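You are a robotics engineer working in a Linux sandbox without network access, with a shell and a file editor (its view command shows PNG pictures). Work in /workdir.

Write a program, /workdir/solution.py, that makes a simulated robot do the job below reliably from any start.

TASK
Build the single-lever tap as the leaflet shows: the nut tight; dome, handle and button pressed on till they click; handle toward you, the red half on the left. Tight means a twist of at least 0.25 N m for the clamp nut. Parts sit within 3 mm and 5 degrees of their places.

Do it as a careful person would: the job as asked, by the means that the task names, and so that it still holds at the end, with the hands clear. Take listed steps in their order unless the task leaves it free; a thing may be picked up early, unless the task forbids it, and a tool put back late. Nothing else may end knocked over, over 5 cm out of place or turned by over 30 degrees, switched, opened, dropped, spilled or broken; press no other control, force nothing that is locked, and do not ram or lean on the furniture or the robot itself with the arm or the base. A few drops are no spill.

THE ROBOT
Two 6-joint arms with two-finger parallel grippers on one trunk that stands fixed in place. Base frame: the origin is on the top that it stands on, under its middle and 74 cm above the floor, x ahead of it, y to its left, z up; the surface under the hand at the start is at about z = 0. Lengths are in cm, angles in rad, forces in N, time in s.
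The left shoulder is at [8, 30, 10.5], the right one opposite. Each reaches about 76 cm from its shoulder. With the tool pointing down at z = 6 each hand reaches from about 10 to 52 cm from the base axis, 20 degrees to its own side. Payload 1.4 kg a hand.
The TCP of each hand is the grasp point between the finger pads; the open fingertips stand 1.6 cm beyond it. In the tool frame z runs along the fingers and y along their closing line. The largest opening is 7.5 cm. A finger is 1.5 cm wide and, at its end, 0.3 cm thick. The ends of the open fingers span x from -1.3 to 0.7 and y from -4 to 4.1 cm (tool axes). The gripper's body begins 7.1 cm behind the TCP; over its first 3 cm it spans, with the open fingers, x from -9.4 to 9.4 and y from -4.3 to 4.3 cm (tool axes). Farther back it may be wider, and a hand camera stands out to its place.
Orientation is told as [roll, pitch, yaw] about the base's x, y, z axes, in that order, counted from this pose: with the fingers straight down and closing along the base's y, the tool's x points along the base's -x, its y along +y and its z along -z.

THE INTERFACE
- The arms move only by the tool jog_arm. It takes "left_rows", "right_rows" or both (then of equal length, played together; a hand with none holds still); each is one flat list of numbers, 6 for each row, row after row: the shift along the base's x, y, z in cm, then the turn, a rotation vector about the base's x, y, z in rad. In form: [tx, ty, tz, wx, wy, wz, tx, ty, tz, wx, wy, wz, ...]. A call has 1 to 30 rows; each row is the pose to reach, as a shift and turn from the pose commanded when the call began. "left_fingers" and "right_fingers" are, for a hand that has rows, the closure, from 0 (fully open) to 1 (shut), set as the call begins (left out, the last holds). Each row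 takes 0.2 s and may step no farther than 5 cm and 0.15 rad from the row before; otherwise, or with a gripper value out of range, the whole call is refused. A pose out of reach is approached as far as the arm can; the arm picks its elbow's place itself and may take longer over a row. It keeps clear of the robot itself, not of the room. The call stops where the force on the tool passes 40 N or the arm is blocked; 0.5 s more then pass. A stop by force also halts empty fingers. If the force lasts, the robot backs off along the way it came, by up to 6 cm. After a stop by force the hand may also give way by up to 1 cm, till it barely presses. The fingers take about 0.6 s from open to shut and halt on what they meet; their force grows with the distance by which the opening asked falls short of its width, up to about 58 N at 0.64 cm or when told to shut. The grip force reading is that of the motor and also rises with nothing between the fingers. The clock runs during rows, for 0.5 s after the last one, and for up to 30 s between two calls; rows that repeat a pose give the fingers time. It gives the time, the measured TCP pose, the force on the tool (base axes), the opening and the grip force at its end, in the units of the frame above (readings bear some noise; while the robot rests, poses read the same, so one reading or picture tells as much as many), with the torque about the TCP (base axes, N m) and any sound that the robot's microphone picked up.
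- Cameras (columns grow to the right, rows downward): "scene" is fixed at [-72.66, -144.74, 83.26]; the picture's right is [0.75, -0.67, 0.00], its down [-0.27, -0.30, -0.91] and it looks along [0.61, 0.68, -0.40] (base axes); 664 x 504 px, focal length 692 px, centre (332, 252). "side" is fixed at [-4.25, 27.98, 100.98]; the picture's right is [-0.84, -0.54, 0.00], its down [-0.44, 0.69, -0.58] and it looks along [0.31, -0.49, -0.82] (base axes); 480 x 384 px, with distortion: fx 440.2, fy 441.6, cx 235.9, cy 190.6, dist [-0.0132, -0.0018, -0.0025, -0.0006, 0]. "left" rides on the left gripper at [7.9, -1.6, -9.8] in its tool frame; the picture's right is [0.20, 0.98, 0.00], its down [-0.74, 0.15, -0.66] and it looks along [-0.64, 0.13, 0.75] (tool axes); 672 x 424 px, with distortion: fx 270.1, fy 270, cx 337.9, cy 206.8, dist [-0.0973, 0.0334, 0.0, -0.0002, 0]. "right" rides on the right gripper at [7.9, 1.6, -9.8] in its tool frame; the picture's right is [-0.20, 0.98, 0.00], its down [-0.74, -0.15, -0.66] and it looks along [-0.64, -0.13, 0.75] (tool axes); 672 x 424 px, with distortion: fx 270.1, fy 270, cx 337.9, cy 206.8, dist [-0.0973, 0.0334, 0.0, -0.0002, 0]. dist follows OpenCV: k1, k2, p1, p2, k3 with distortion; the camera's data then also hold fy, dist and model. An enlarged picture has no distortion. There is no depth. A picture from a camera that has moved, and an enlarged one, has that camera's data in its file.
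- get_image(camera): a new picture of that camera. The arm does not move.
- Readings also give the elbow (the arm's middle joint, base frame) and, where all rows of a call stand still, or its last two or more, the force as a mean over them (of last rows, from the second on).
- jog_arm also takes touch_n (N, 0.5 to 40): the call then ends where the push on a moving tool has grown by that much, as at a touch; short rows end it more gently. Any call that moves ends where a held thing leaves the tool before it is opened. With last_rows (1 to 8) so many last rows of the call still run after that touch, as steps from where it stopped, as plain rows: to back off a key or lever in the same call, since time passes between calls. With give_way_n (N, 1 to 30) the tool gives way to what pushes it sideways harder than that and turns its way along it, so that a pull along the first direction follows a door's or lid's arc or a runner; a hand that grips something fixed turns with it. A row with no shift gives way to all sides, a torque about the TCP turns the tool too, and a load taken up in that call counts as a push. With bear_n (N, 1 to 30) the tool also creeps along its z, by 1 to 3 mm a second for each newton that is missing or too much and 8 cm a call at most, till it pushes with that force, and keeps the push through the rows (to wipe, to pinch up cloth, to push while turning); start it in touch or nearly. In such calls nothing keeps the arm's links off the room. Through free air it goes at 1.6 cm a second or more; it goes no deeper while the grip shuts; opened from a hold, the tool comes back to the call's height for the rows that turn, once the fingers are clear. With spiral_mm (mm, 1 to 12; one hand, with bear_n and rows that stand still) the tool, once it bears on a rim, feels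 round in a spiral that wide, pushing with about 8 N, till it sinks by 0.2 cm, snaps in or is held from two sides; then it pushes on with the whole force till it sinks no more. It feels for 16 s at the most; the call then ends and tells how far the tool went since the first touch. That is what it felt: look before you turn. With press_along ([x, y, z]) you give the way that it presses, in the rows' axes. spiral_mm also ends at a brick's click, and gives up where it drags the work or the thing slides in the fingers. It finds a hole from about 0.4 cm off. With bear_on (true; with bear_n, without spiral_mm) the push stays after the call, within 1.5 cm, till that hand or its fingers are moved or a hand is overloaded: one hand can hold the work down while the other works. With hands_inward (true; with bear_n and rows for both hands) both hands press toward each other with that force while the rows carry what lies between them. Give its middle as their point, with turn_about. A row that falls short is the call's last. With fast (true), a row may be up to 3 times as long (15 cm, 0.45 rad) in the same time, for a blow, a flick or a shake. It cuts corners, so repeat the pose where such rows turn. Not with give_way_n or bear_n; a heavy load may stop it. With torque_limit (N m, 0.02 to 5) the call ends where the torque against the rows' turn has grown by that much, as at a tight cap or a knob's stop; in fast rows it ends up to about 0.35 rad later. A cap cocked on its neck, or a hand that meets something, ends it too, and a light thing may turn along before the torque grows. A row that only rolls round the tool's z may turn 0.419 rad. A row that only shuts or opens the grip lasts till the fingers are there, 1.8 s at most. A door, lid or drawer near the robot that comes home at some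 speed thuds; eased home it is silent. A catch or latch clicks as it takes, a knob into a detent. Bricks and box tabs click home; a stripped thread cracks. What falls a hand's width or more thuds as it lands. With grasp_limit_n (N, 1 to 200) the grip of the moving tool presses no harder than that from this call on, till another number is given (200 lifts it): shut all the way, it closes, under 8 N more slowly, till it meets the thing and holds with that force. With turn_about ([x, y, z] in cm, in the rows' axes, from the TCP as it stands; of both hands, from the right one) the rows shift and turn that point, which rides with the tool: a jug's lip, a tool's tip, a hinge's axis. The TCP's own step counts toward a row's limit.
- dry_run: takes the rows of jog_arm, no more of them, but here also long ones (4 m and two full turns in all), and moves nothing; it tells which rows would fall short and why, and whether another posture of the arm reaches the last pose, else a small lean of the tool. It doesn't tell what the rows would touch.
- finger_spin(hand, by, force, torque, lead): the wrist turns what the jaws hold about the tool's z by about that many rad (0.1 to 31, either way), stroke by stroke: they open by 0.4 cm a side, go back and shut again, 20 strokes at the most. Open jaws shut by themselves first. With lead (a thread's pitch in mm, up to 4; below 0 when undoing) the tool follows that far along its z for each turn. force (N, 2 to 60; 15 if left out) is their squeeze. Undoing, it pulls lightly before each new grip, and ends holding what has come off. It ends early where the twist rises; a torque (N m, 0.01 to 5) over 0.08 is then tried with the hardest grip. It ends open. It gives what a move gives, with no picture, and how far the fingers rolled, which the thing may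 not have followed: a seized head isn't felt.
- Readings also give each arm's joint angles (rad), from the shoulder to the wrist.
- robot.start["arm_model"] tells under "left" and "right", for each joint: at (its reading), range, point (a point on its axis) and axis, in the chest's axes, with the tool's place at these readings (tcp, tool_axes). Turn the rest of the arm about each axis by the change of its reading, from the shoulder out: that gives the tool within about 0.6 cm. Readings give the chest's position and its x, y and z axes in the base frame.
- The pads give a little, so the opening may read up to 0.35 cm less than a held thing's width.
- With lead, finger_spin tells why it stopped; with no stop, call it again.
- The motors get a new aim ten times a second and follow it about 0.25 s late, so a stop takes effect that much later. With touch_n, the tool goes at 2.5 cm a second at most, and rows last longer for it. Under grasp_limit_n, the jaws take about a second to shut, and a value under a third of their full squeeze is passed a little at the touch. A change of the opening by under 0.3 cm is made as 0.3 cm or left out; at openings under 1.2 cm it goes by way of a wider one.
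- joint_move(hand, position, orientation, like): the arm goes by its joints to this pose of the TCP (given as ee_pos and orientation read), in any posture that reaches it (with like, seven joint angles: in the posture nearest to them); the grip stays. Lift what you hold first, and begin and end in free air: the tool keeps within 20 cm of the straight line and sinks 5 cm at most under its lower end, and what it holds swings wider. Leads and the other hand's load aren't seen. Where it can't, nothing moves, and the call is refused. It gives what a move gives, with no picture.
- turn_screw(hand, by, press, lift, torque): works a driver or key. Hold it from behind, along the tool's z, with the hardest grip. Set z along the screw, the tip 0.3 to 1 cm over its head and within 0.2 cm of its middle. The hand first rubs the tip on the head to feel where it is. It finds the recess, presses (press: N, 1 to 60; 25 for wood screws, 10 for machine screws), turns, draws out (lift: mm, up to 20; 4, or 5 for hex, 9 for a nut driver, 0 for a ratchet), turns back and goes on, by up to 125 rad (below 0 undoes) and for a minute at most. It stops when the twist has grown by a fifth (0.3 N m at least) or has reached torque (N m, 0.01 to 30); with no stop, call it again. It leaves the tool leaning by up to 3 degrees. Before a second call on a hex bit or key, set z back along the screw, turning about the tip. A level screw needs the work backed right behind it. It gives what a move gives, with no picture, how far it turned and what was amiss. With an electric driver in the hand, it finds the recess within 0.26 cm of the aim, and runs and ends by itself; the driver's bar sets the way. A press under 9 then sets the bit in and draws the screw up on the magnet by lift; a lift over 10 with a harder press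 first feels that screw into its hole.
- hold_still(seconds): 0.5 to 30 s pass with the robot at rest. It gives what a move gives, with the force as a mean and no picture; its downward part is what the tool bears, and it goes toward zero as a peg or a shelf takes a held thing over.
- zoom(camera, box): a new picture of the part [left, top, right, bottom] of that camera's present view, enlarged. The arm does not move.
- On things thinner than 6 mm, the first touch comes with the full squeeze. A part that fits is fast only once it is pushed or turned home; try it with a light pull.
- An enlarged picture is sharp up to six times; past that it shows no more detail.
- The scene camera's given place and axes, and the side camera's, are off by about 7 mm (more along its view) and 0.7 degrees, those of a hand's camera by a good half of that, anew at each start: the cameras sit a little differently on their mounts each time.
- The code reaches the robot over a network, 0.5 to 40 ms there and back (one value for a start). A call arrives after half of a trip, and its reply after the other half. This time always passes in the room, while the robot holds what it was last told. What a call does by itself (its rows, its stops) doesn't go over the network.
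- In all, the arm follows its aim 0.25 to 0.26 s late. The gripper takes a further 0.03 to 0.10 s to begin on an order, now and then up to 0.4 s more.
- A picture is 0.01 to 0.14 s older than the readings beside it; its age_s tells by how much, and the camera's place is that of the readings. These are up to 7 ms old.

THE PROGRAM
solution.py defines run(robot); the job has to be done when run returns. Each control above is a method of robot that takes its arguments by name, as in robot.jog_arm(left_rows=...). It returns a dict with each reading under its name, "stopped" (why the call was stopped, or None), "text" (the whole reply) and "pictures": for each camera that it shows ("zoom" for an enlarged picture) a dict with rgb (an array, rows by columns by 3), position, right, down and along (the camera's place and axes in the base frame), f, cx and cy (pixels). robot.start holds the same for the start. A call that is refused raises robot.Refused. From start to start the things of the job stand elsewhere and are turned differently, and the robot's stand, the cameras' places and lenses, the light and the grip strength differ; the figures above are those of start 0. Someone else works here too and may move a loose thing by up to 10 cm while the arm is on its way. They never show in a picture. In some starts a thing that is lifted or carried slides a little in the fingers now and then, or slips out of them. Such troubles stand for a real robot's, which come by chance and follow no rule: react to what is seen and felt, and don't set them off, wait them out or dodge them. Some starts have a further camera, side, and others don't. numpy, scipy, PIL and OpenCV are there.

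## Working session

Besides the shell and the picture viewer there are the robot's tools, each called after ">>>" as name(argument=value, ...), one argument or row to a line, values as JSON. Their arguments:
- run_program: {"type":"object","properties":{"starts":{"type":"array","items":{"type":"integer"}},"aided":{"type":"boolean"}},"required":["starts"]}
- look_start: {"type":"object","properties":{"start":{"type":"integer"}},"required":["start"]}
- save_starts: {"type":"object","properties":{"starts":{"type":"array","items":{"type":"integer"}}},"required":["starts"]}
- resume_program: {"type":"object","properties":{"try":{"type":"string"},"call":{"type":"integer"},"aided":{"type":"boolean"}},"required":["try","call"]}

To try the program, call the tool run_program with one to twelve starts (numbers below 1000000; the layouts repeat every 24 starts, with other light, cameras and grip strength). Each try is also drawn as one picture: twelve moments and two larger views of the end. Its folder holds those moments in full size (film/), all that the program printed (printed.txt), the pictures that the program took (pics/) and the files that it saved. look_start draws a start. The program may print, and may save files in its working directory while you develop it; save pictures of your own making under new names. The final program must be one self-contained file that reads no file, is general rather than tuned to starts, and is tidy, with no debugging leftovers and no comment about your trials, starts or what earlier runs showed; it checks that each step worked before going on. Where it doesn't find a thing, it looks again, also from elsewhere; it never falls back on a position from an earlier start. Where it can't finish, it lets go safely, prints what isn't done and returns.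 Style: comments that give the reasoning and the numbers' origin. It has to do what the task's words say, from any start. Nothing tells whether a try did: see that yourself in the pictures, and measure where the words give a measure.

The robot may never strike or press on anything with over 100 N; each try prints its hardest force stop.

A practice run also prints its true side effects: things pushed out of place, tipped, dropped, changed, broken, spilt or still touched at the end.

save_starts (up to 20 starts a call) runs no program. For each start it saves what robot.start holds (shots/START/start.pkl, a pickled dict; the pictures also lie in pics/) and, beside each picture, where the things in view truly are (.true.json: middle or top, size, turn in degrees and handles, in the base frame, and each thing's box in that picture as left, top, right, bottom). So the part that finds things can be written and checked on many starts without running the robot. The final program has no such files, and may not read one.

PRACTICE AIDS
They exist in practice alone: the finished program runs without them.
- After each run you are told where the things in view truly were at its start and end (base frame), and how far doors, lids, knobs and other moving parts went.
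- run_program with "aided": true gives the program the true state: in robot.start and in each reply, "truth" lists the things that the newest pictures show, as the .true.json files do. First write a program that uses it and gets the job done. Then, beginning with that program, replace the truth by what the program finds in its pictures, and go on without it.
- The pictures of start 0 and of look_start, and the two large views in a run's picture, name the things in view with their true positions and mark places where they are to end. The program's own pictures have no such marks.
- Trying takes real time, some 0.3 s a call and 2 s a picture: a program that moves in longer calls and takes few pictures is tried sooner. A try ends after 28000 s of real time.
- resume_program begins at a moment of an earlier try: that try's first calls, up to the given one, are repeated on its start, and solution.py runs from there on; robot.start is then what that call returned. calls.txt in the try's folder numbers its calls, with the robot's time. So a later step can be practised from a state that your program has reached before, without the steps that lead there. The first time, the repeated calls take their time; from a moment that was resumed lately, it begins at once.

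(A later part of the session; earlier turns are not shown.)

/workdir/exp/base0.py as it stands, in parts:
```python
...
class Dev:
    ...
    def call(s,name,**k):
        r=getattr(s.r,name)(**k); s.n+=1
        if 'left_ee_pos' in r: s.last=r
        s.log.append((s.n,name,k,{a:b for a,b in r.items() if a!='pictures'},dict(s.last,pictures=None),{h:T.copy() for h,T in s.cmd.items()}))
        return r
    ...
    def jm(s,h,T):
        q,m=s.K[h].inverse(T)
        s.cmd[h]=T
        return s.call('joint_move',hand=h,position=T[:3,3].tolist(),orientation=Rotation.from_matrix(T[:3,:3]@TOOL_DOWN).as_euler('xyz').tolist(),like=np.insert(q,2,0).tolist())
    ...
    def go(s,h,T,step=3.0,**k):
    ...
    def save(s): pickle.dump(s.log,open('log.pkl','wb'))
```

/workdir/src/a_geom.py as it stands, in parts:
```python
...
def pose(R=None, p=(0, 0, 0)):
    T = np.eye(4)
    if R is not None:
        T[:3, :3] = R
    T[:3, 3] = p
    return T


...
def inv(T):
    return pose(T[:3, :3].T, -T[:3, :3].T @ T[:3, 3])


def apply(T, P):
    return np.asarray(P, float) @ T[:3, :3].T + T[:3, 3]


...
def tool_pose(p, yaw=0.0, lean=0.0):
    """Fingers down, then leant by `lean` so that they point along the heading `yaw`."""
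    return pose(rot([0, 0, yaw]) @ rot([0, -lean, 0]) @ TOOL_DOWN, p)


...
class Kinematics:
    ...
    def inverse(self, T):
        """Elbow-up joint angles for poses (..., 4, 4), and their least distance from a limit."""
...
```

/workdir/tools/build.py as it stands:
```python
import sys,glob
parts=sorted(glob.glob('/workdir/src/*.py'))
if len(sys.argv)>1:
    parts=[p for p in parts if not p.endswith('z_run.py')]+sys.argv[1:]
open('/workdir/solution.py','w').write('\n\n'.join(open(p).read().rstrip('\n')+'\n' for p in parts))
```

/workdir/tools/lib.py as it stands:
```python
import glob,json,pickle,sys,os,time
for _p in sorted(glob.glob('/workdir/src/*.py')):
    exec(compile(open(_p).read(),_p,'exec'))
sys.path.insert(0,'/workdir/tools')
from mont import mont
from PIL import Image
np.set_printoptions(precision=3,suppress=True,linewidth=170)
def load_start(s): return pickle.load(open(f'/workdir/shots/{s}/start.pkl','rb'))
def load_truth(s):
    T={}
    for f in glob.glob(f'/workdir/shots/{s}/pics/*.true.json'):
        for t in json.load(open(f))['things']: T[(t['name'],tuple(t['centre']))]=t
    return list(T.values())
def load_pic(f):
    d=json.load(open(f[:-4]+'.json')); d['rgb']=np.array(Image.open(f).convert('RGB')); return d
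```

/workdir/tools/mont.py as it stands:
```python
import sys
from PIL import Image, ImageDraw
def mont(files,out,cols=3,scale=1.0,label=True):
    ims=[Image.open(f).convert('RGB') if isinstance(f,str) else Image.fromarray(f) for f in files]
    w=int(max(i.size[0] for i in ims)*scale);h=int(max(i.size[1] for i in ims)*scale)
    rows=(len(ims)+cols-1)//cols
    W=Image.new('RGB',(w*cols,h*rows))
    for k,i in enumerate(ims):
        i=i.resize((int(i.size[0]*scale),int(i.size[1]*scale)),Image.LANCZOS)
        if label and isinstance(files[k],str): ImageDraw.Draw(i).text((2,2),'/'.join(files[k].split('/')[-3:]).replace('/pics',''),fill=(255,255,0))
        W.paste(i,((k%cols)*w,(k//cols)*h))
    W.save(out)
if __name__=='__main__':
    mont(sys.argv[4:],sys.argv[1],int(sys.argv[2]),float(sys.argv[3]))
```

View /tmp/m.png

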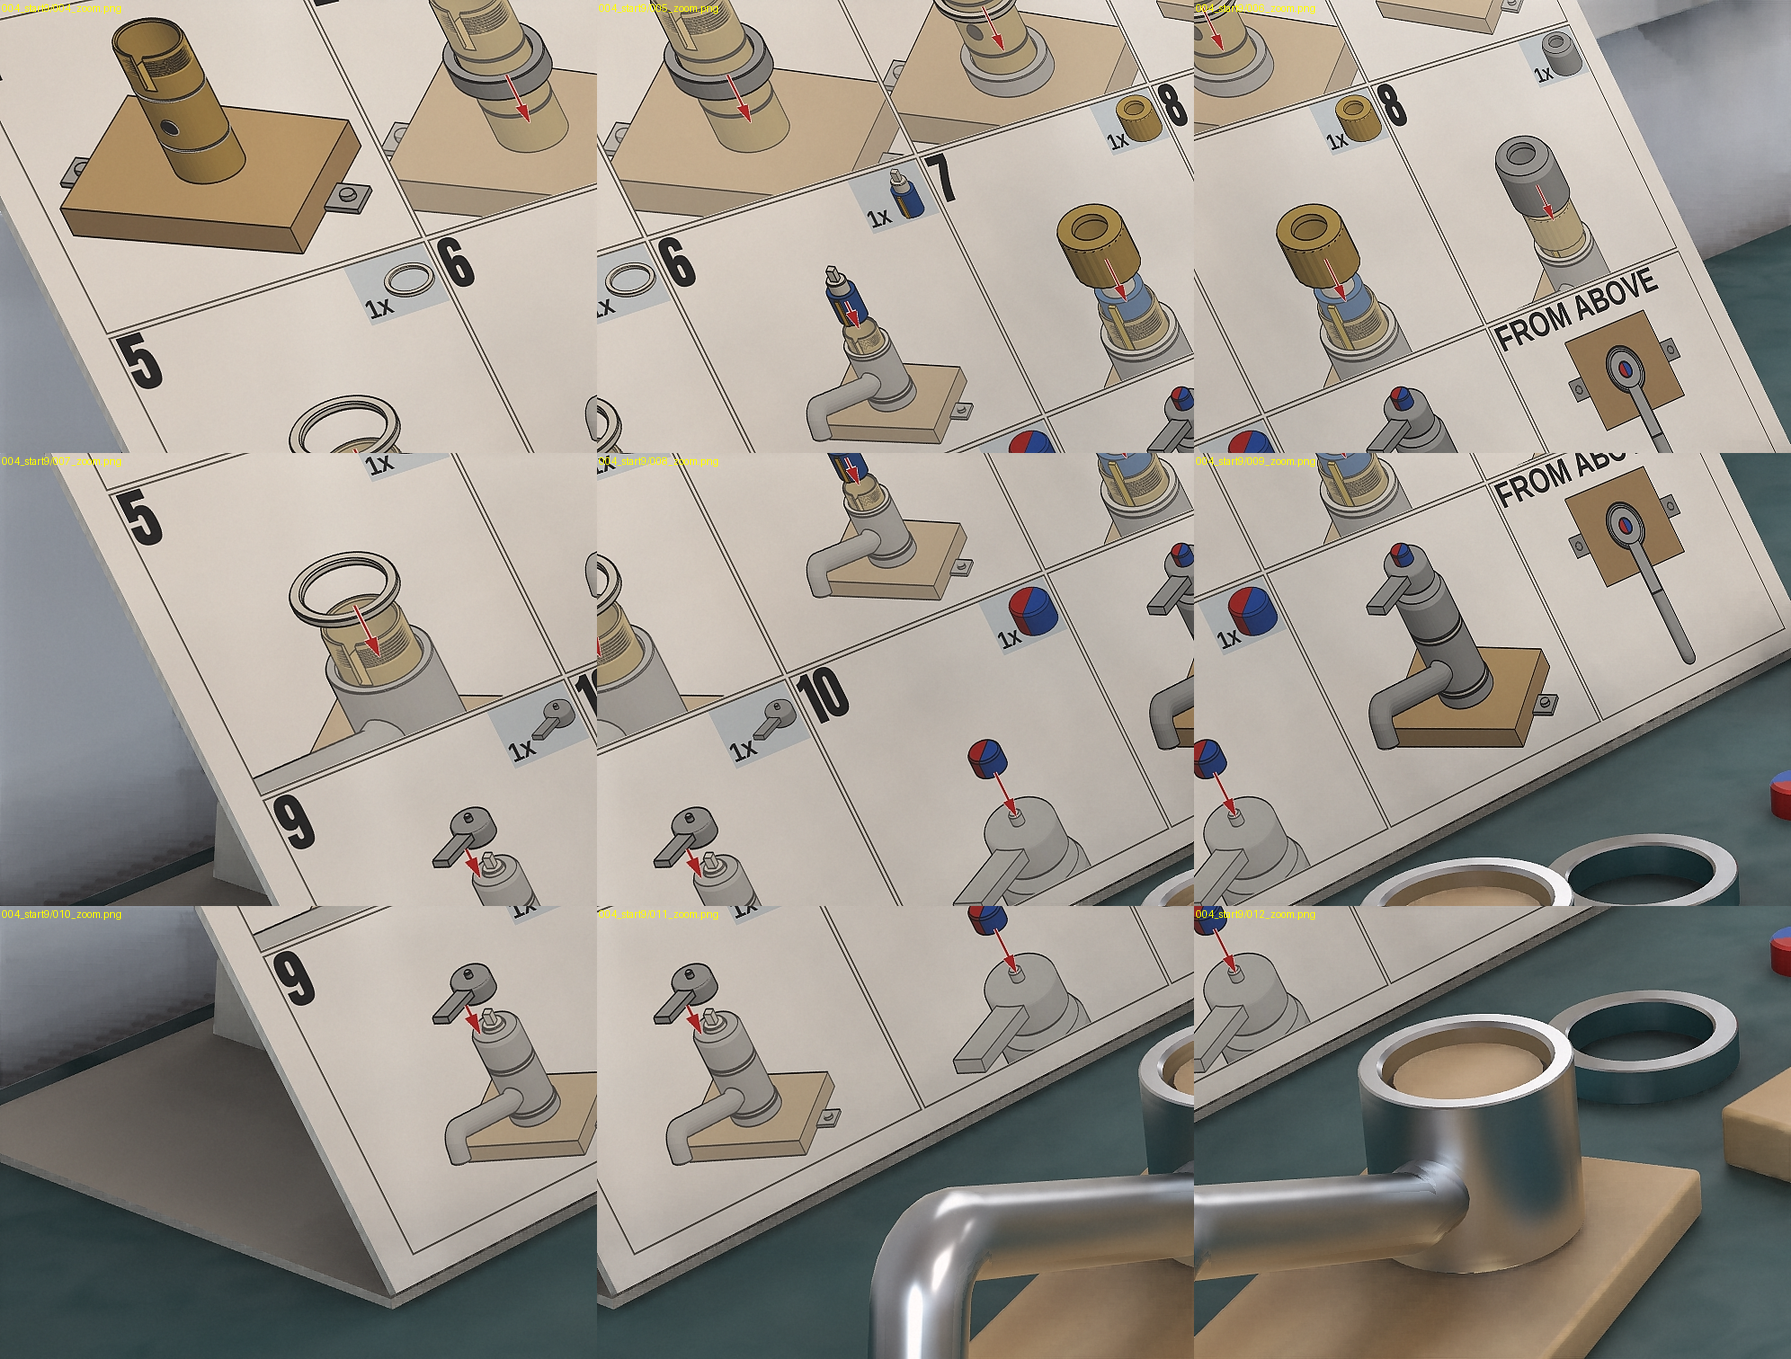

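```bash
cd /workdir; head -20 runs/005_start0/calls.txt; python3 tools/mont.py /tmp/m.png 3 0.8 $(ls runs/005_start0/pics/*_right.png | tail -15)
```

```text
1 1.0 s joint_move
2 1.9 s jog_arm
3 1.9 s get_image
4 2.9 s jog_arm
5 2.9 s get_image
6 4.8 s jog_arm
7 4.8 s get_image
8 8.0 s jog_arm
9 8.0 s get_image
10 12.3 s jog_arm
11 12.3 s get_image
12 17.7 s jog_arm
13 17.7 s get_image
14 20.8 s jog_arm
15 20.8 s get_image
16 22.5 s jog_arm
17 23.6 s jog_arm
18 23.6 s get_image
19 24.8 s jog_arm
20 25.5 s jog_arm
```

View /tmp/m.png

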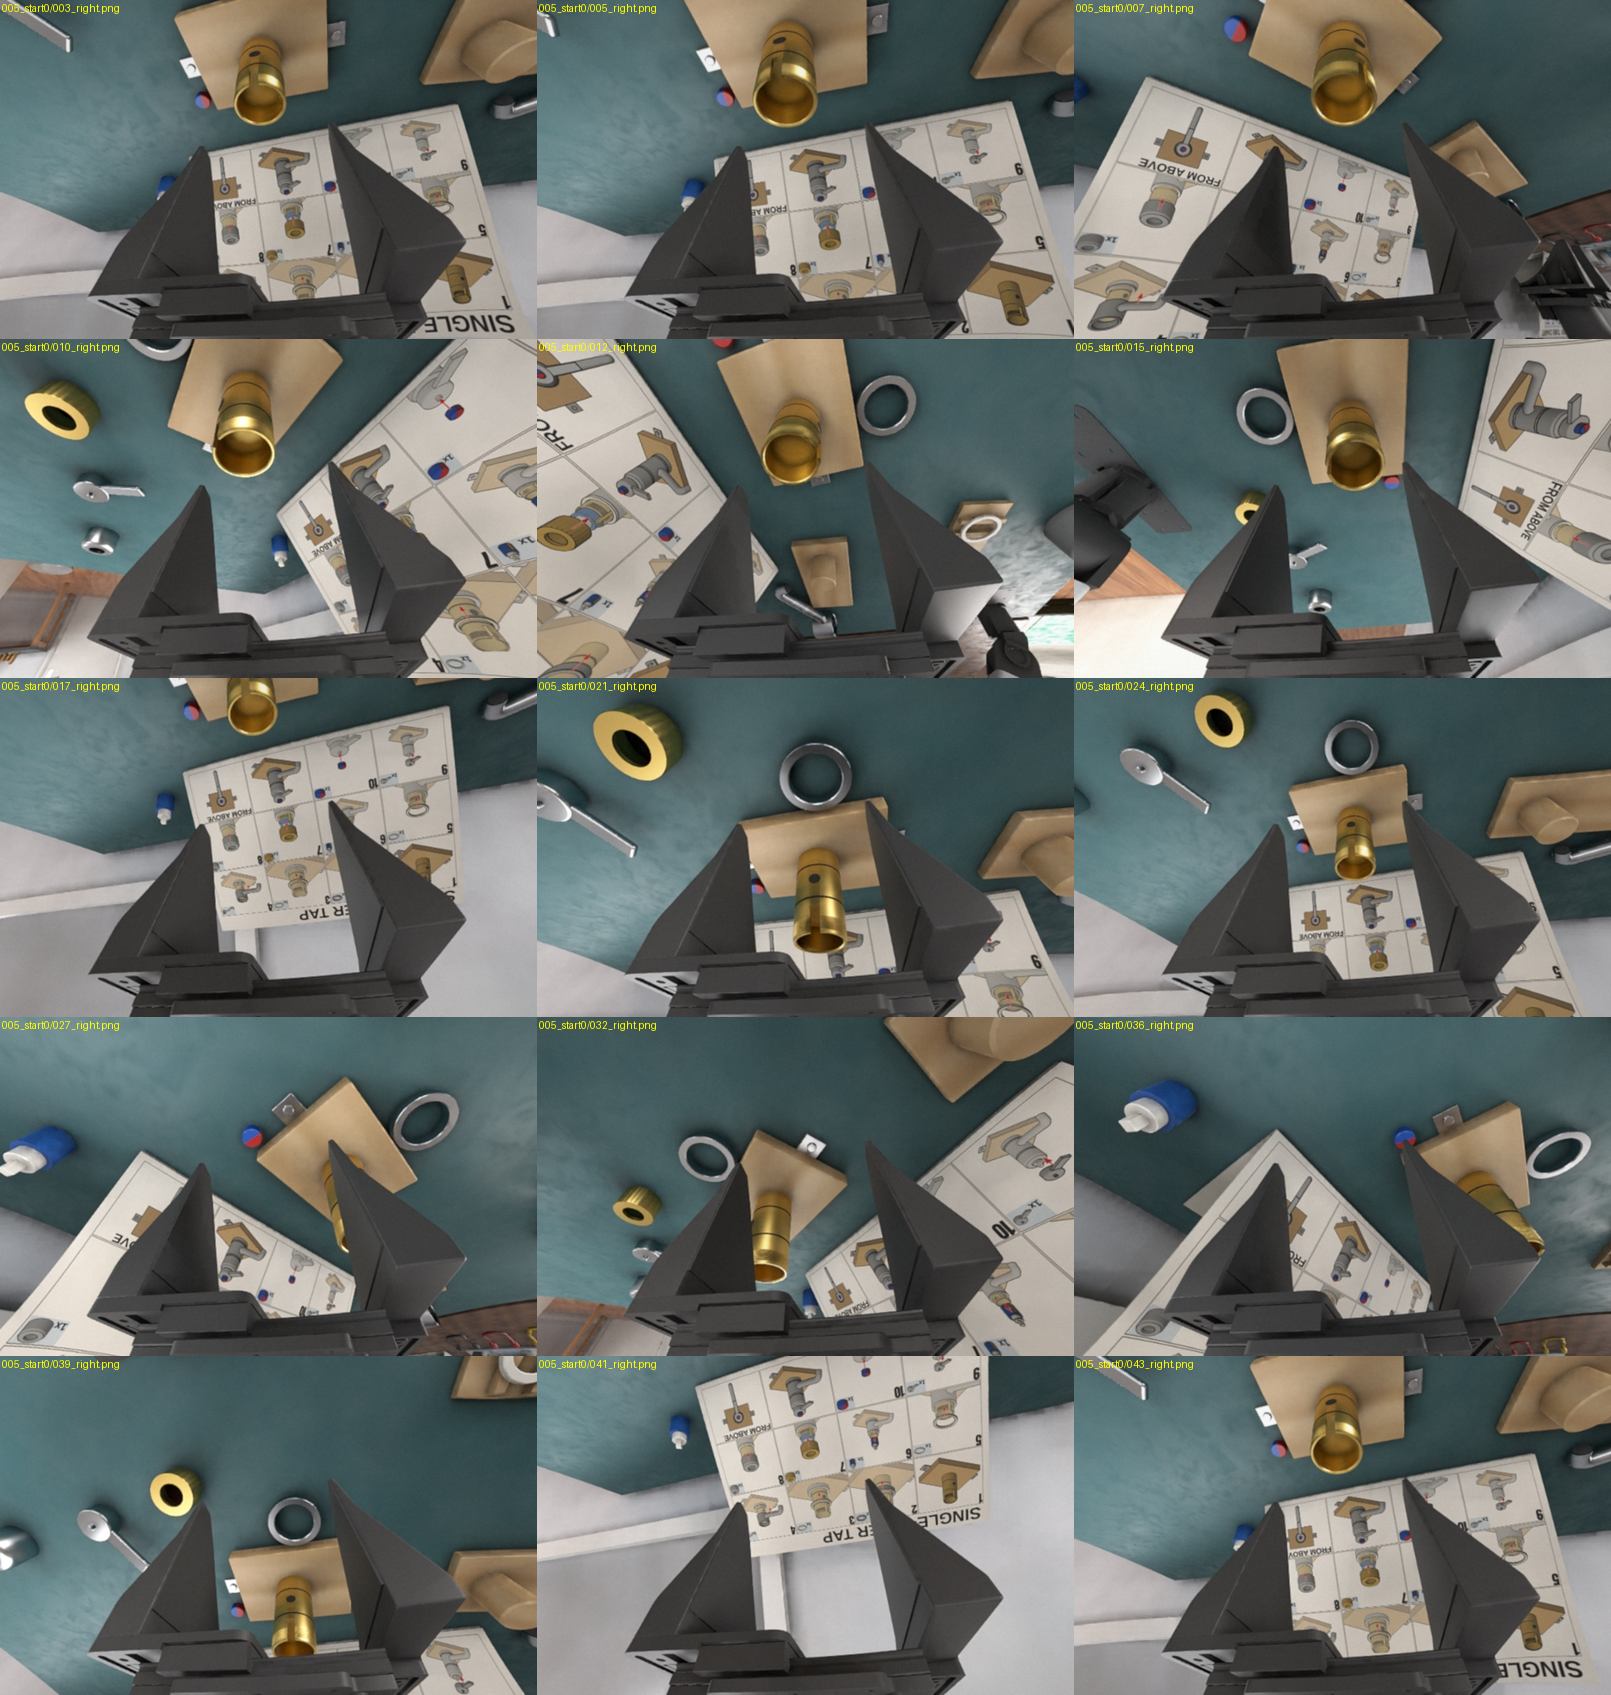

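```bash
cd /workdir; cat >> exp/base0.py <<'E'

def cam_of(D,h):
    T=D.T(h); s=1 if h=='right' else -1
    return T@pose(Rotation.from_matrix(np.array([[-.2*s,.98,0],[-.74,-.15*s,-.66],[-.64,-.13*s,.75]]).T).as_matrix(),(7.9,1.6*s,-9.8))
def zoom_at(D,h,p,half,tag=''):
    c=apply(inv(cam_of(D,h)),p); x=c[:2]/c[2]; r2=x@x; x=x*(1-.0973*r2+.0334*r2*r2)
    u,v=337.9+270*x[0],206.8+270*x[1]; hh=max(424/12,270*half/c[2]); w=hh*672/424
    u=np.clip(u,w,672-w); v=np.clip(v,hh,424-hh)
    r=D.call('zoom',camera=h,box=[float(u-w),float(v-hh),float(u+w),float(v+hh)])
    P=r['pictures']['zoom']; pickle.dump((P,D.T(h),D.last),open(f'z{D.n:03d}_{tag}.pkl','wb'))
    return r
def truth(s,name):
    import json,glob
    out={}
    for f in glob.glob(f'/workdir/shots/{s%24}/pics/*.true.json'):
        for t in json.load(open(f))['things']:
            if name in t['name']: out[tuple(t['centre'])]=t
    return list(out.values())
START=int(os.getcwd().split('start')[-1].split('_')[0]) if 'start' in os.getcwd() else 0
E
cat > exp/e2.py <<'E'
def run(robot):
    D=Dev(robot)
    if START==0:
        h='right'; D.jm(h,tool_pose((36,-30,16),0,0.15))
        jobs=[('base ring',0,3.6),('nut',0,3.6),('handle',0,6),('dome',-1,3.8),('cartridge',-.4,4),('cartridge',.4,4),('button',0,2),('glide',1.2,3.6)]
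    else:
        h='left'; D.jm(h,tool_pose((36,30,16),0,0.15))
        jobs=[('base ring',0,3.6),('spout',0,9),('cartridge',-1.6,4),('cartridge',0,4),('handle',-1,6),('glide',0.5,3.6)]
    for name,yaw,half in jobs:
        p=np.array(truth(START,name)[0]['centre'])
        for lean in (0,.2,.4,.6):
            T=tool_pose(p+[0,0,4+(3 if name in('spout','cartridge') else 0)],yaw,lean)
            if D.K[h].inverse(T)[1]>0.05: break
        U=tool_pose((T[0,3],T[1,3],17),yaw,lean+.15)
        D.go(h,U); D.go(h,T)
        zoom_at(D,h,p,half,name.replace(' ',''))
        D.go(h,U)
    B=np.array([37.6,-24.8,9]) if START==0 else np.array([39,19,9])
    for yaw in (0,1,-1):
        D.go(h,tool_pose(B+[-2*math.cos(yaw),-2*math.sin(yaw),5],yaw,.2)); zoom_at(D,h,B,4,'body')
    D.save()
E
python3 tools/build.py exp/base0.py exp/e2.py
```

```text
(no output)
```

>>> run_program(
  starts=[0,9],
  aided=true,
)

```text
start 0: the program ran to its end; ended at 43 s after 34 calls; force stops 0; side effects: none; picture: runs/006_start0/film.png
truly, at the start (base frame, cm): base ring middle [28.4, -24.1, 0.6], turned -95.0 degrees; glide ring middle [18.0, 5.1, 1.8], turned -12.0 degrees; tap spout middle [48.3, 15.0, 2.0], turned 94.0 degrees; glide ring middle [16.1, -3.7, 1.8], turned -12.0 degrees; tap cartridge middle [57.5, -49.3, 3.0], turned 61.0 degrees; clamp nut middle [22.6, -35.9, 1.3], turned -31.0 degrees; dome cover middle [25.8, -64.2, 1.8], turned 6.0 degrees; tap handle middle [27.0, -46.1, 1.7], turned 131.0 degrees; red and blue button middle [41.3, -34.2, 0.5], turned -99.0 degrees; single-lever tap leaflet middle [60.0, -20.2, 13.3], turned -88.0 degrees; peg board middle [41.2, 4.9, 2.9], turned -96.0 degrees; ribbed board middle [17.0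, 0.7, 0.8], turned -102.0 degrees
truly, at the end (base frame, cm): base ring middle [28.4, -24.1, 0.6], turned -95.0 degrees; glide ring middle [18.0, 5.1, 1.8], turned -12.0 degrees; tap spout middle [48.3, 15.0, 2.0], turned 94.0 degrees; glide ring middle [16.1, -3.7, 1.8], turned -12.0 degrees; tap cartridge middle [57.5, -49.3, 3.0], turned 61.0 degrees; clamp nut middle [22.6, -35.9, 1.3], turned -31.0 degrees; dome cover middle [25.8, -64.2, 1.8], turned 6.0 degrees; tap handle middle [27.0, -46.1, 1.7], turned 131.0 degrees; red and blue button middle [41.3, -34.2, 0.5], turned -99.0 degrees; single-lever tap leaflet middle [60.0, -20.2, 13.3], turned -88.0 degrees; peg board middle [41.2, 4.9, 2.9], turned -96.0 degrees; ribbed board middle [17.0, 0.7, 0.8], turned -102.0 degrees
unreachable [ 25.8 -64.2  17. ] [-1.044  0.59   0.858  1.544  1.564 -0.044] -0.008064962648422824
unreachable [ 25.8 -64.2  17. ] [-1.044  0.59   0.858  1.544  1.564 -0.044] -0.008064962648422824
unreachable [ 57.5 -49.3  17. ] [-0.472  1.     0.24   1.361  1.022 -0.716] -0.3155994743439203
unreachable [ 57.5 -49.3  10. ] [-0.436  0.972  0.535  1.205  1.138 -0.741] -0.005390902075049164
unreachable [ 57.5 -49.3  17. ] [-0.472  1.     0.24   1.361  1.022 -0.716] -0.3155994743439203

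start 9: the program ran to its end; ended at 36 s after 25 calls; force stops 0; side effects: none; picture: runs/006_start9/film.png
truly, at the start (base frame, cm): base ring middle [46.7, 13.2, 0.6], turned -161.0 degrees; glide ring middle [41.0, 53.4, 1.8], turned -12.0 degrees; tap spout middle [55.7, 31.9, 5.8], turned 152.0 degrees; glide ring middle [39.0, 44.6, 1.8], turned -12.0 degrees; tap cartridge middle [22.3, 28.7, 3.0], turned 20.0 degrees; clamp nut middle [22.6, -4.4, 1.3], turned -67.0 degrees; dome cover middle [35.4, -0.6, 1.8], turned 173.0 degrees; tap handle middle [27.7, 8.6, 1.7], turned 68.0 degrees; red and blue button middle [41.0, 7.1, 0.5], turned -89.0 degrees; ribbed board middle [40.0, 49.0, 0.8], turned -102.0 degrees; single-lever tap leaflet middle [60.5, 1.7, 13.3], turned -135.0 degrees; peg board middle [55.2, 30.9, 2.9], turned -118.0 degrees
truly, at the end (base frame, cm): base ring middle [46.7, 13.2, 0.6], turned -161.0 degrees; glide ring middle [41.0, 53.4, 1.8], turned -12.0 degrees; tap spout middle [56.1, 32.8, 5.8], turned 152.0 degrees; glide ring middle [39.0, 44.6, 1.8], turned -12.0 degrees; tap cartridge middle [29.0, 26.5, 3.0], turned 25.0 degrees; clamp nut middle [22.6, -4.4, 1.3], turned -67.0 degrees; dome cover middle [35.4, -0.6, 1.8], turned 173.0 degrees; tap handle middle [27.7, 8.6, 1.7], turned 68.0 degrees; red and blue button middle [41.0, 7.1, 0.5], turned -89.0 degrees; peg board middle [55.6, 31.8, 2.9], turned -118.0 degrees; single-lever tap leaflet middle [60.5, 1.7, 13.3], turned -135.0 degrees; ribbed board middle [40.0, 49.0, 0.8], turned -102.0 degrees
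unreachable [46.7 13.2 17. ] [0.376 0.944 0.24  1.818 1.626 0.372] -0.38906897715739963
unreachable [46.7 13.2 17. ] [0.376 0.944 0.24  1.818 1.626 0.372] -0.38906897715739963
unreachable [22.3 28.7 17. ] [ 0.192 -0.388  1.935  1.57   1.423 -1.406] -0.03363555299973675
unreachable [22.3 28.7 17. ] [ 0.192 -0.388  1.935  1.57   1.423 -1.406] -0.03363555299973675
unreachable [41.  53.4 17. ] [-0.586  0.805  0.481  1.706  1.558 -0.085] -0.1698695230118552
unreachable [41.  53.4 17. ] [-0.586  0.805  0.481  1.706  1.558 -0.085] -0.1698695230118552
```

```bash
cd /workdir; python3 tools/mont.py /tmp/m.png 3 0.85 $(ls runs/006_start0/pics/*_zoom.png runs/006_start9/pics/*_zoom.png | head -18)
```

```text
(no output)
```

View /tmp/m.png

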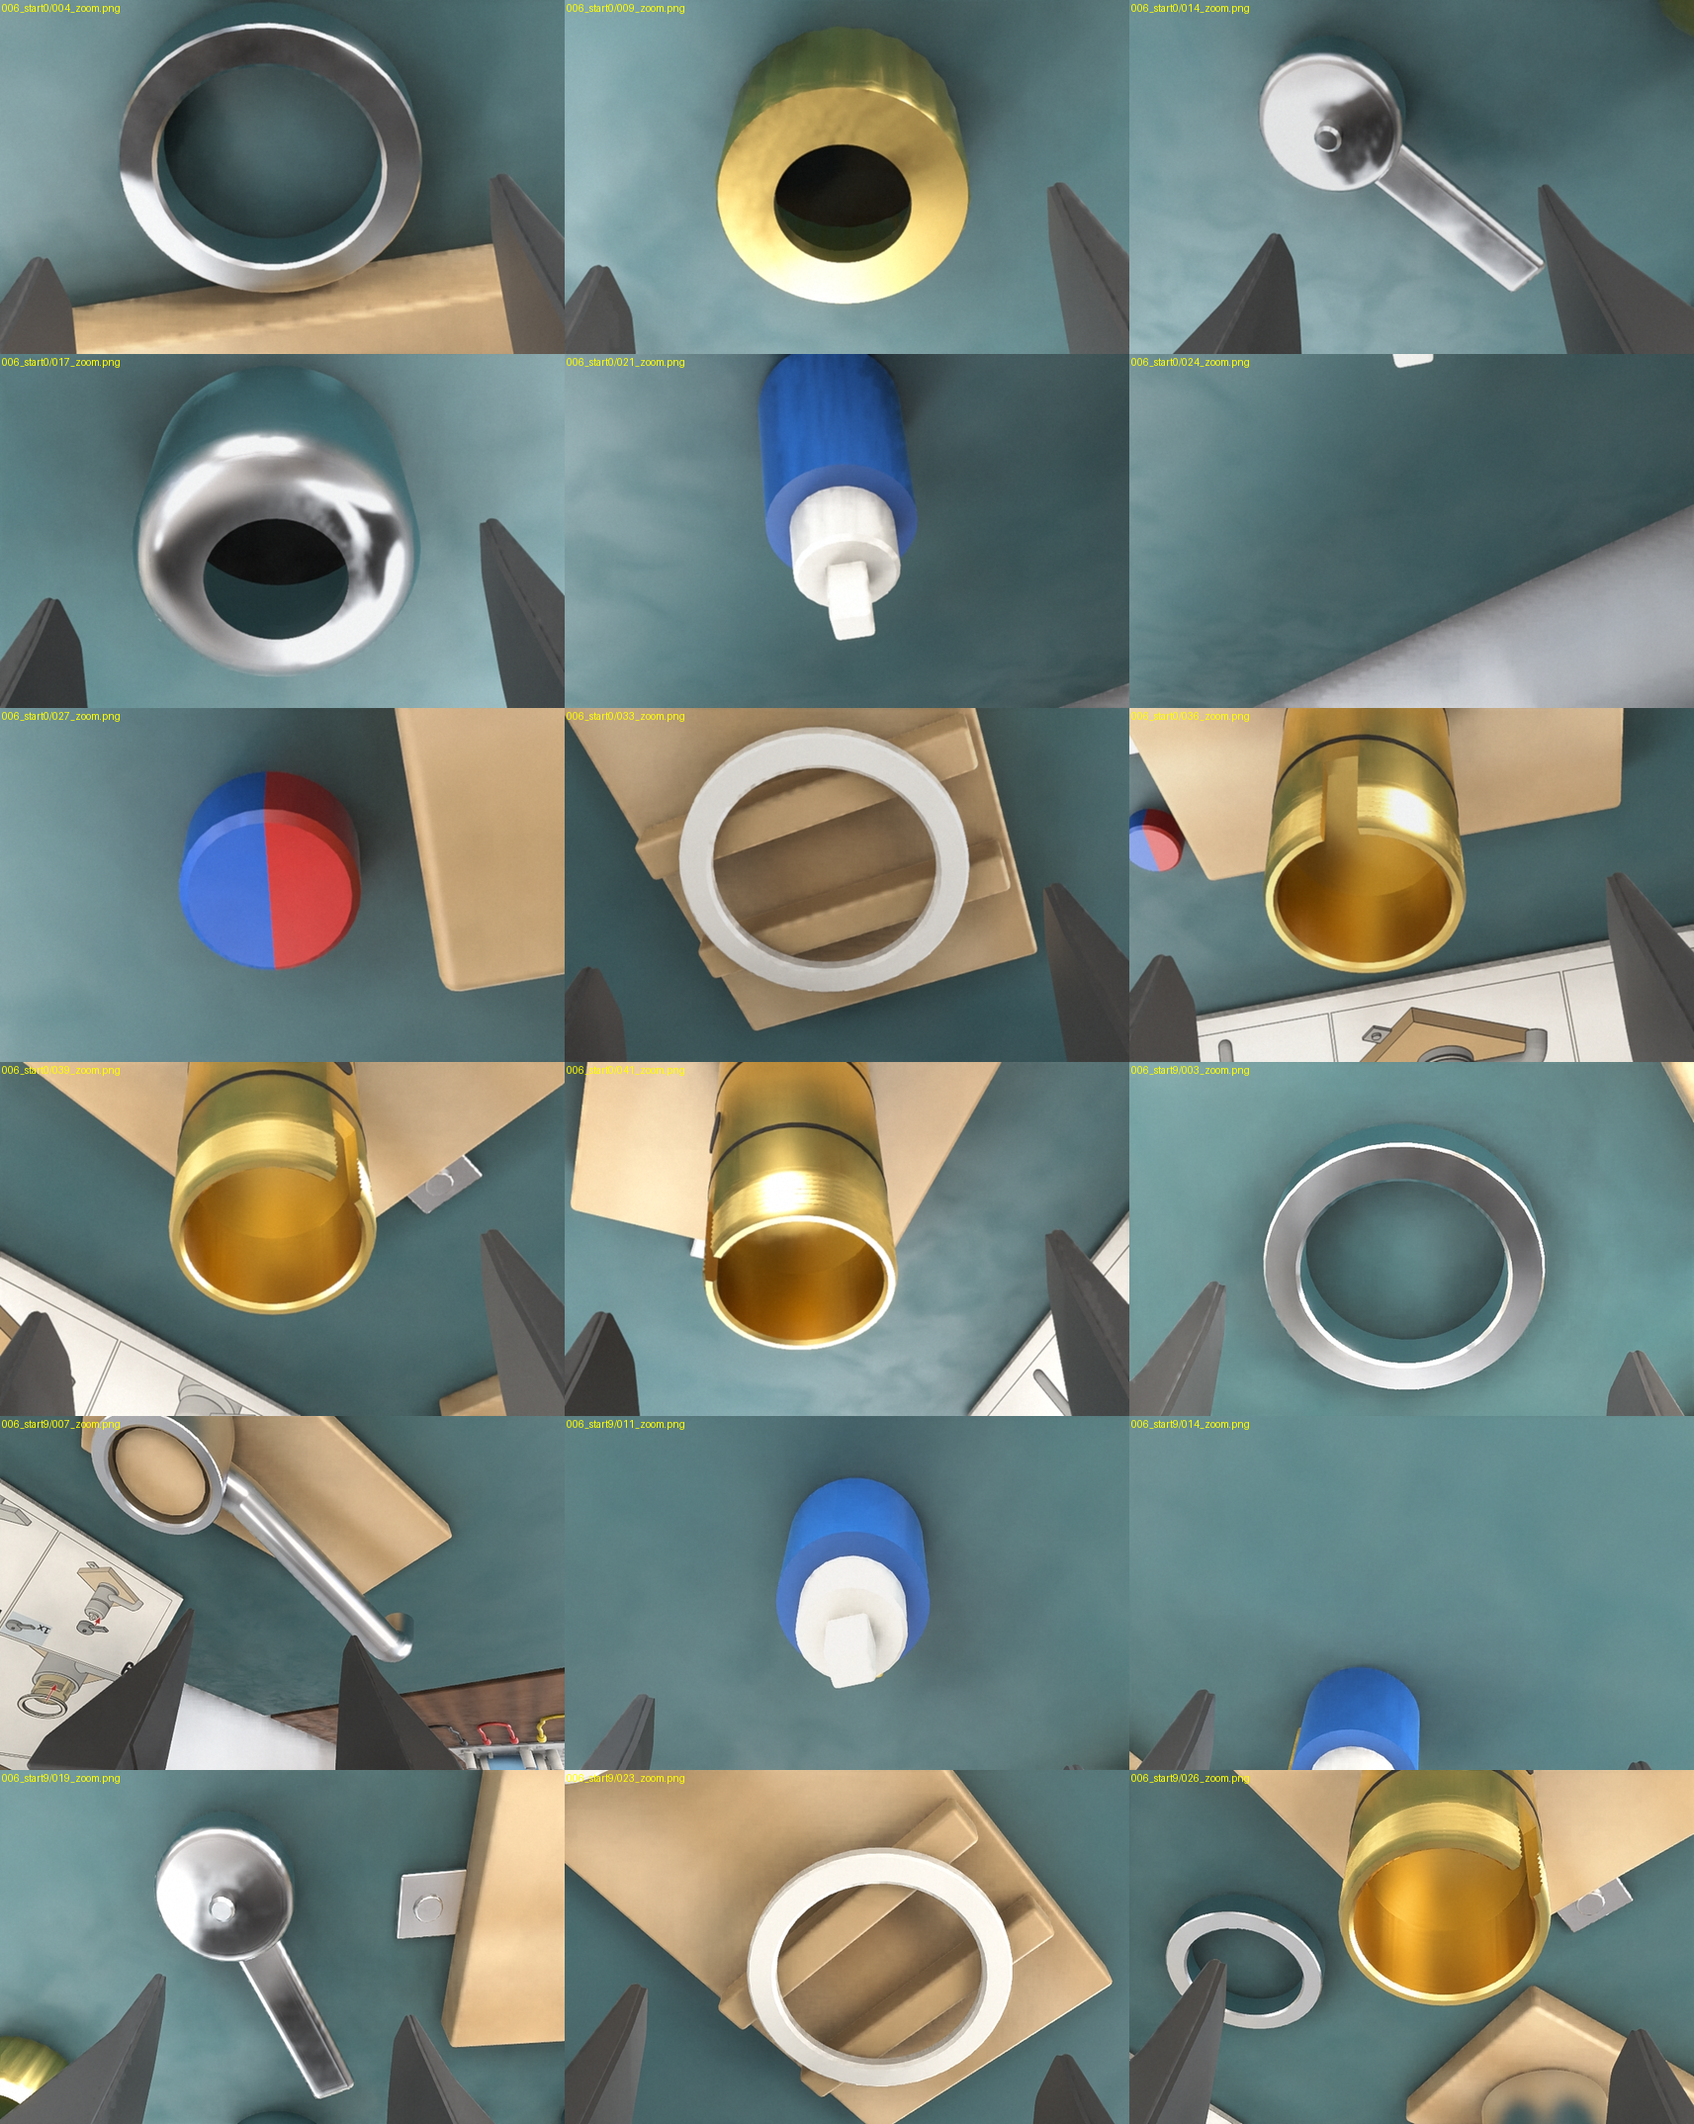

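```bash
cd /workdir; cat >> exp/base0.py <<'E'
def fixed_zoom(D,cam,p,half,tag):
    P=D.r.start['pictures'][cam]; H,W=P['rgb'].shape[:2]
    c=np.array([P['right'],P['down'],P['along']])@(np.array(p)-P['position'])
    u,v=P['cx']+P['f']*c[0]/c[2],P['cy']+P['f']*c[1]/c[2]
    if not(0<u<W and 0<v<H): return
    hh=max(H/12,P['f']*half/c[2]); w=hh*W/H
    u=np.clip(u,w,W-w); v=np.clip(v,hh,H-hh)
    r=D.call('zoom',camera=cam,box=[float(u-w),float(v-hh),float(u+w),float(v+hh)])
    pickle.dump((r['pictures']['zoom'],None,D.last),open(f'z{D.n:03d}_{tag}.pkl','wb'))
E
cat > exp/e3.py <<'E'
def run(robot):
    D=Dev(robot)
    for t in truth(START,''):
        if 'leaf' in t['name']: half=18
        else: half=max(t['size'])/2*0.9
        fixed_zoom(D,'scene',t['centre'],half,t['name'].replace(' ',''))
    for h in ('left','right'):
        for cam in ('scene','side'):
            fixed_zoom(D,cam,D.T(h)[:3,3]+[2,0,8],12,'hand'+h)
E
python3 tools/build.py exp/base0.py exp/e3.py
```

```text
(no output)
```

>>> run_program(
  starts=[1,10,16,19],
  aided=true,
)

```text
start 1: the program ran to its end; ended at 1 s after 16 calls; force stops 0; side effects: none; picture: runs/007_start1/film.png
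truly, at the start (base frame, cm): base ring middle [22.2, 22.4, 0.6], turned -46.0 degrees; glide ring middle [24.4, 47.5, 1.8], turned -25.0 degrees; tap spout middle [48.9, 24.3, 2.6], turned 6.0 degrees; glide ring middle [20.6, 39.4, 1.8], turned -25.0 degrees; tap cartridge middle [47.5, -21.3, 3.0], turned 175.0 degrees; clamp nut middle [49.7, -0.3, 1.3], turned 81.0 degrees; dome cover middle [16.2, -2.0, 1.8], turned 102.0 degrees; tap handle middle [39.4, -5.4, 1.7], turned -14.0 degrees; red and blue button middle [44.6, 16.9, 0.5], turned 9.0 degrees; peg board middle [47.7, 47.8, 2.9], turned -102.0 degrees; ribbed board middle [22.5, 43.5, 0.8], turned -115.0 degrees; single-lever tap leaflet middle [65.8, 13.1, 13.3], turned -90.0 degrees
truly, at the end (base frame, cm): base ring middle [22.2, 22.4, 0.6], turned -46.0 degrees; glide ring middle [24.4, 47.5, 1.8], turned -25.0 degrees; tap spout middle [48.9, 24.3, 2.6], turned 6.0 degrees; glide ring middle [20.6, 39.4, 1.8], turned -25.0 degrees; tap cartridge middle [47.5, -21.3, 3.0], turned 175.0 degrees; clamp nut middle [49.7, -0.3, 1.3], turned 81.0 degrees; dome cover middle [16.2, -2.0, 1.8], turned 102.0 degrees; tap handle middle [39.4, -5.4, 1.7], turned -14.0 degrees; red and blue button middle [44.6, 16.9, 0.5], turned 9.0 degrees; peg board middle [47.7, 47.8, 2.9], turned -102.0 degrees; ribbed board middle [22.5, 43.5, 0.8], turned -115.0 degrees; single-lever tap leaflet middle [65.8, 13.1, 13.3], turned -90.0 degrees

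start 10: the program ran to its end; ended at 1 s after 16 calls; force stops 0; side effects: none; picture: runs/007_start10/film.png
truly, at the start (base frame, cm): base ring middle [18.5, 9.9, 0.6], turned 125.0 degrees; glide ring middle [28.7, 19.2, 1.8], turned 1.0 degrees; tap spout middle [48.9, 29.4, 3.2], turned -121.0 degrees; glide ring middle [28.8, 10.2, 1.8], turned 1.0 degrees; tap cartridge middle [23.2, -31.2, 3.0], turned 135.0 degrees; clamp nut middle [53.5, -35.9, 1.3], turned -8.0 degrees; dome cover middle [34.7, -31.1, 1.8], turned 92.0 degrees; tap handle middle [45.1, -14.5, 1.7], turned -17.0 degrees; red and blue button middle [28.2, -14.8, 0.5], turned -109.0 degrees; peg board middle [42.3, 31.6, 2.9], turned -105.0 degrees; ribbed board middle [28.7, 14.7, 0.8], turned -89.0 degrees; single-lever tap leaflet middle [63.3, -4.2, 13.3], turned -85.0 degrees
truly, at the end (base frame, cm): base ring middle [18.5, 9.9, 0.6], turned 125.0 degrees; glide ring middle [28.7, 19.2, 1.8], turned 1.0 degrees; tap spout middle [48.9, 29.4, 3.2], turned -121.0 degrees; glide ring middle [28.8, 10.2, 1.8], turned 1.0 degrees; tap cartridge middle [23.2, -31.2, 3.0], turned 135.0 degrees; clamp nut middle [53.5, -35.9, 1.3], turned -8.0 degrees; dome cover middle [34.7, -31.1, 1.8], turned 92.0 degrees; tap handle middle [45.1, -14.5, 1.7], turned -17.0 degrees; red and blue button middle [28.2, -14.8, 0.5], turned -109.0 degrees; peg board middle [42.3, 31.6, 2.9], turned -105.0 degrees; ribbed board middle [28.7, 14.7, 0.8], turned -89.0 degrees; single-lever tap leaflet middle [63.3, -4.2, 13.3], turned -85.0 degrees

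start 16: the program ran to its end; ended at 0 s after 16 calls; force stops 0; side effects: none; picture: runs/007_start16/film.png
truly, at the start (base frame, cm): base ring middle [25.8, -9.5, 0.6], turned 8.0 degrees; glide ring middle [14.7, 18.2, 1.8], turned 33.0 degrees; tap spout middle [42.4, 39.0, 2.8], turned -88.0 degrees; glide ring middle [19.5, 10.6, 1.8], turned 33.0 degrees; tap cartridge middle [55.3, -33.8, 3.0], turned 113.0 degrees; clamp nut middle [28.2, -18.2, 1.3], turned 127.0 degrees; dome cover middle [24.5, -33.0, 1.8], turned -174.0 degrees; tap handle middle [42.0, -24.3, 1.7], turned 95.0 degrees; red and blue button middle [24.0, -40.0, 0.5], turned 69.0 degrees; peg board middle [40.6, 30.4, 2.9], turned -88.0 degrees; ribbed board middle [17.1, 14.4, 0.8], turned -57.0 degrees; single-lever tap leaflet middle [59.1, 4.5, 13.3], turned -97.0 degrees
truly, at the end (base frame, cm): base ring middle [25.8, -9.5, 0.6], turned 8.0 degrees; glide ring middle [14.7, 18.2, 1.8], turned 33.0 degrees; tap spout middle [42.4, 39.0, 2.8], turned -88.0 degrees; glide ring middle [19.5, 10.6, 1.8], turned 33.0 degrees; tap cartridge middle [55.3, -33.8, 3.0], turned 113.0 degrees; clamp nut middle [28.2, -18.2, 1.3], turned 127.0 degrees; dome cover middle [24.5, -33.0, 1.8], turned -174.0 degrees; tap handle middle [42.0, -24.3, 1.7], turned 95.0 degrees; red and blue button middle [24.0, -40.0, 0.5], turned 69.0 degrees; peg board middle [40.6, 30.4, 2.9], turned -88.0 degrees; ribbed board middle [17.1, 14.4, 0.8], turned -57.0 degrees; single-lever tap leaflet middle [59.1, 4.5, 13.3], turned -97.0 degrees

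start 19: the program ran to its end; ended at 1 s after 16 calls; force stops 0; side effects: none; picture: runs/007_start19/film.png
truly, at the start (base frame, cm): base ring middle [26.4, 27.2, 0.6], turned 165.0 degrees; glide ring middle [28.7, 49.3, 1.8], turned -35.0 degrees; tap spout middle [17.9, 12.3, 2.6], turned -52.0 degrees; glide ring middle [23.5, 41.9, 1.8], turned -35.0 degrees; tap cartridge middle [20.5, -2.5, 3.0], turned 179.0 degrees; clamp nut middle [44.8, -5.6, 1.3], turned -108.0 degrees; dome cover middle [56.0, -16.6, 1.8], turned -126.0 degrees; tap handle middle [44.9, 16.4, 1.7], turned 177.0 degrees; red and blue button middle [29.9, -5.5, 0.5], turned 91.0 degrees; peg board middle [44.0, 44.5, 2.9], turned -90.0 degrees; ribbed board middle [26.1, 45.6, 0.8], turned -125.0 degrees; single-lever tap leaflet middle [64.0, 14.2, 13.3], turned -91.0 degrees
truly, at the end (base frame, cm): base ring middle [26.4, 27.2, 0.6], turned 165.0 degrees; glide ring middle [28.7, 49.3, 1.8], turned -35.0 degrees; tap spout middle [17.9, 12.3, 2.6], turned -52.0 degrees; glide ring middle [23.5, 41.9, 1.8], turned -35.0 degrees; tap cartridge middle [20.5, -2.5, 3.0], turned 179.0 degrees; clamp nut middle [44.8, -5.6, 1.3], turned -108.0 degrees; dome cover middle [56.0, -16.6, 1.8], turned -126.0 degrees; tap handle middle [44.9, 16.4, 1.7], turned 177.0 degrees; red and blue button middle [29.9, -5.5, 0.5], turned 91.0 degrees; peg board middle [44.0, 44.5, 2.9], turned -90.0 degrees; ribbed board middle [26.1, 45.6, 0.8], turned -125.0 degrees; single-lever tap leaflet middle [64.0, 14.2, 13.3], turned -91.0 degrees
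```

```bash
cd /workdir; cat > /tmp/t.py <<'E'
exec(open('/workdir/tools/lib.py').read())
L=lambda f:pickle.load(open(f,'rb'))[0]['rgb']
fs=sorted(glob.glob('runs/007*/z*hand[lr]*.pkl')); fs=[f for f in fs if 'handle.' not in f]
print(fs)
mont([L(f) for f in fs if L(f).shape[1]>500],'/tmp/m.png',3,.85)
E
python3 /tmp/t.py
```

```text
['runs/007_start1/z013_handleft.pkl', 'runs/007_start1/z014_handleft.pkl', 'runs/007_start1/z015_handright.pkl', 'runs/007_start1/z016_handright.pkl', 'runs/007_start10/z013_handleft.pkl', 'runs/007_start10/z014_handleft.pkl', 'runs/007_start10/z015_handright.pkl', 'runs/007_start10/z016_handright.pkl', 'runs/007_start16/z013_handleft.pkl', 'runs/007_start16/z014_handleft.pkl', 'runs/007_start16/z015_handright.pkl', 'runs/007_start16/z016_handright.pkl', 'runs/007_start19/z013_handleft.pkl', 'runs/007_start19/z014_handleft.pkl', 'runs/007_start19/z015_handright.pkl', 'runs/007_start19/z016_handright.pkl']
```

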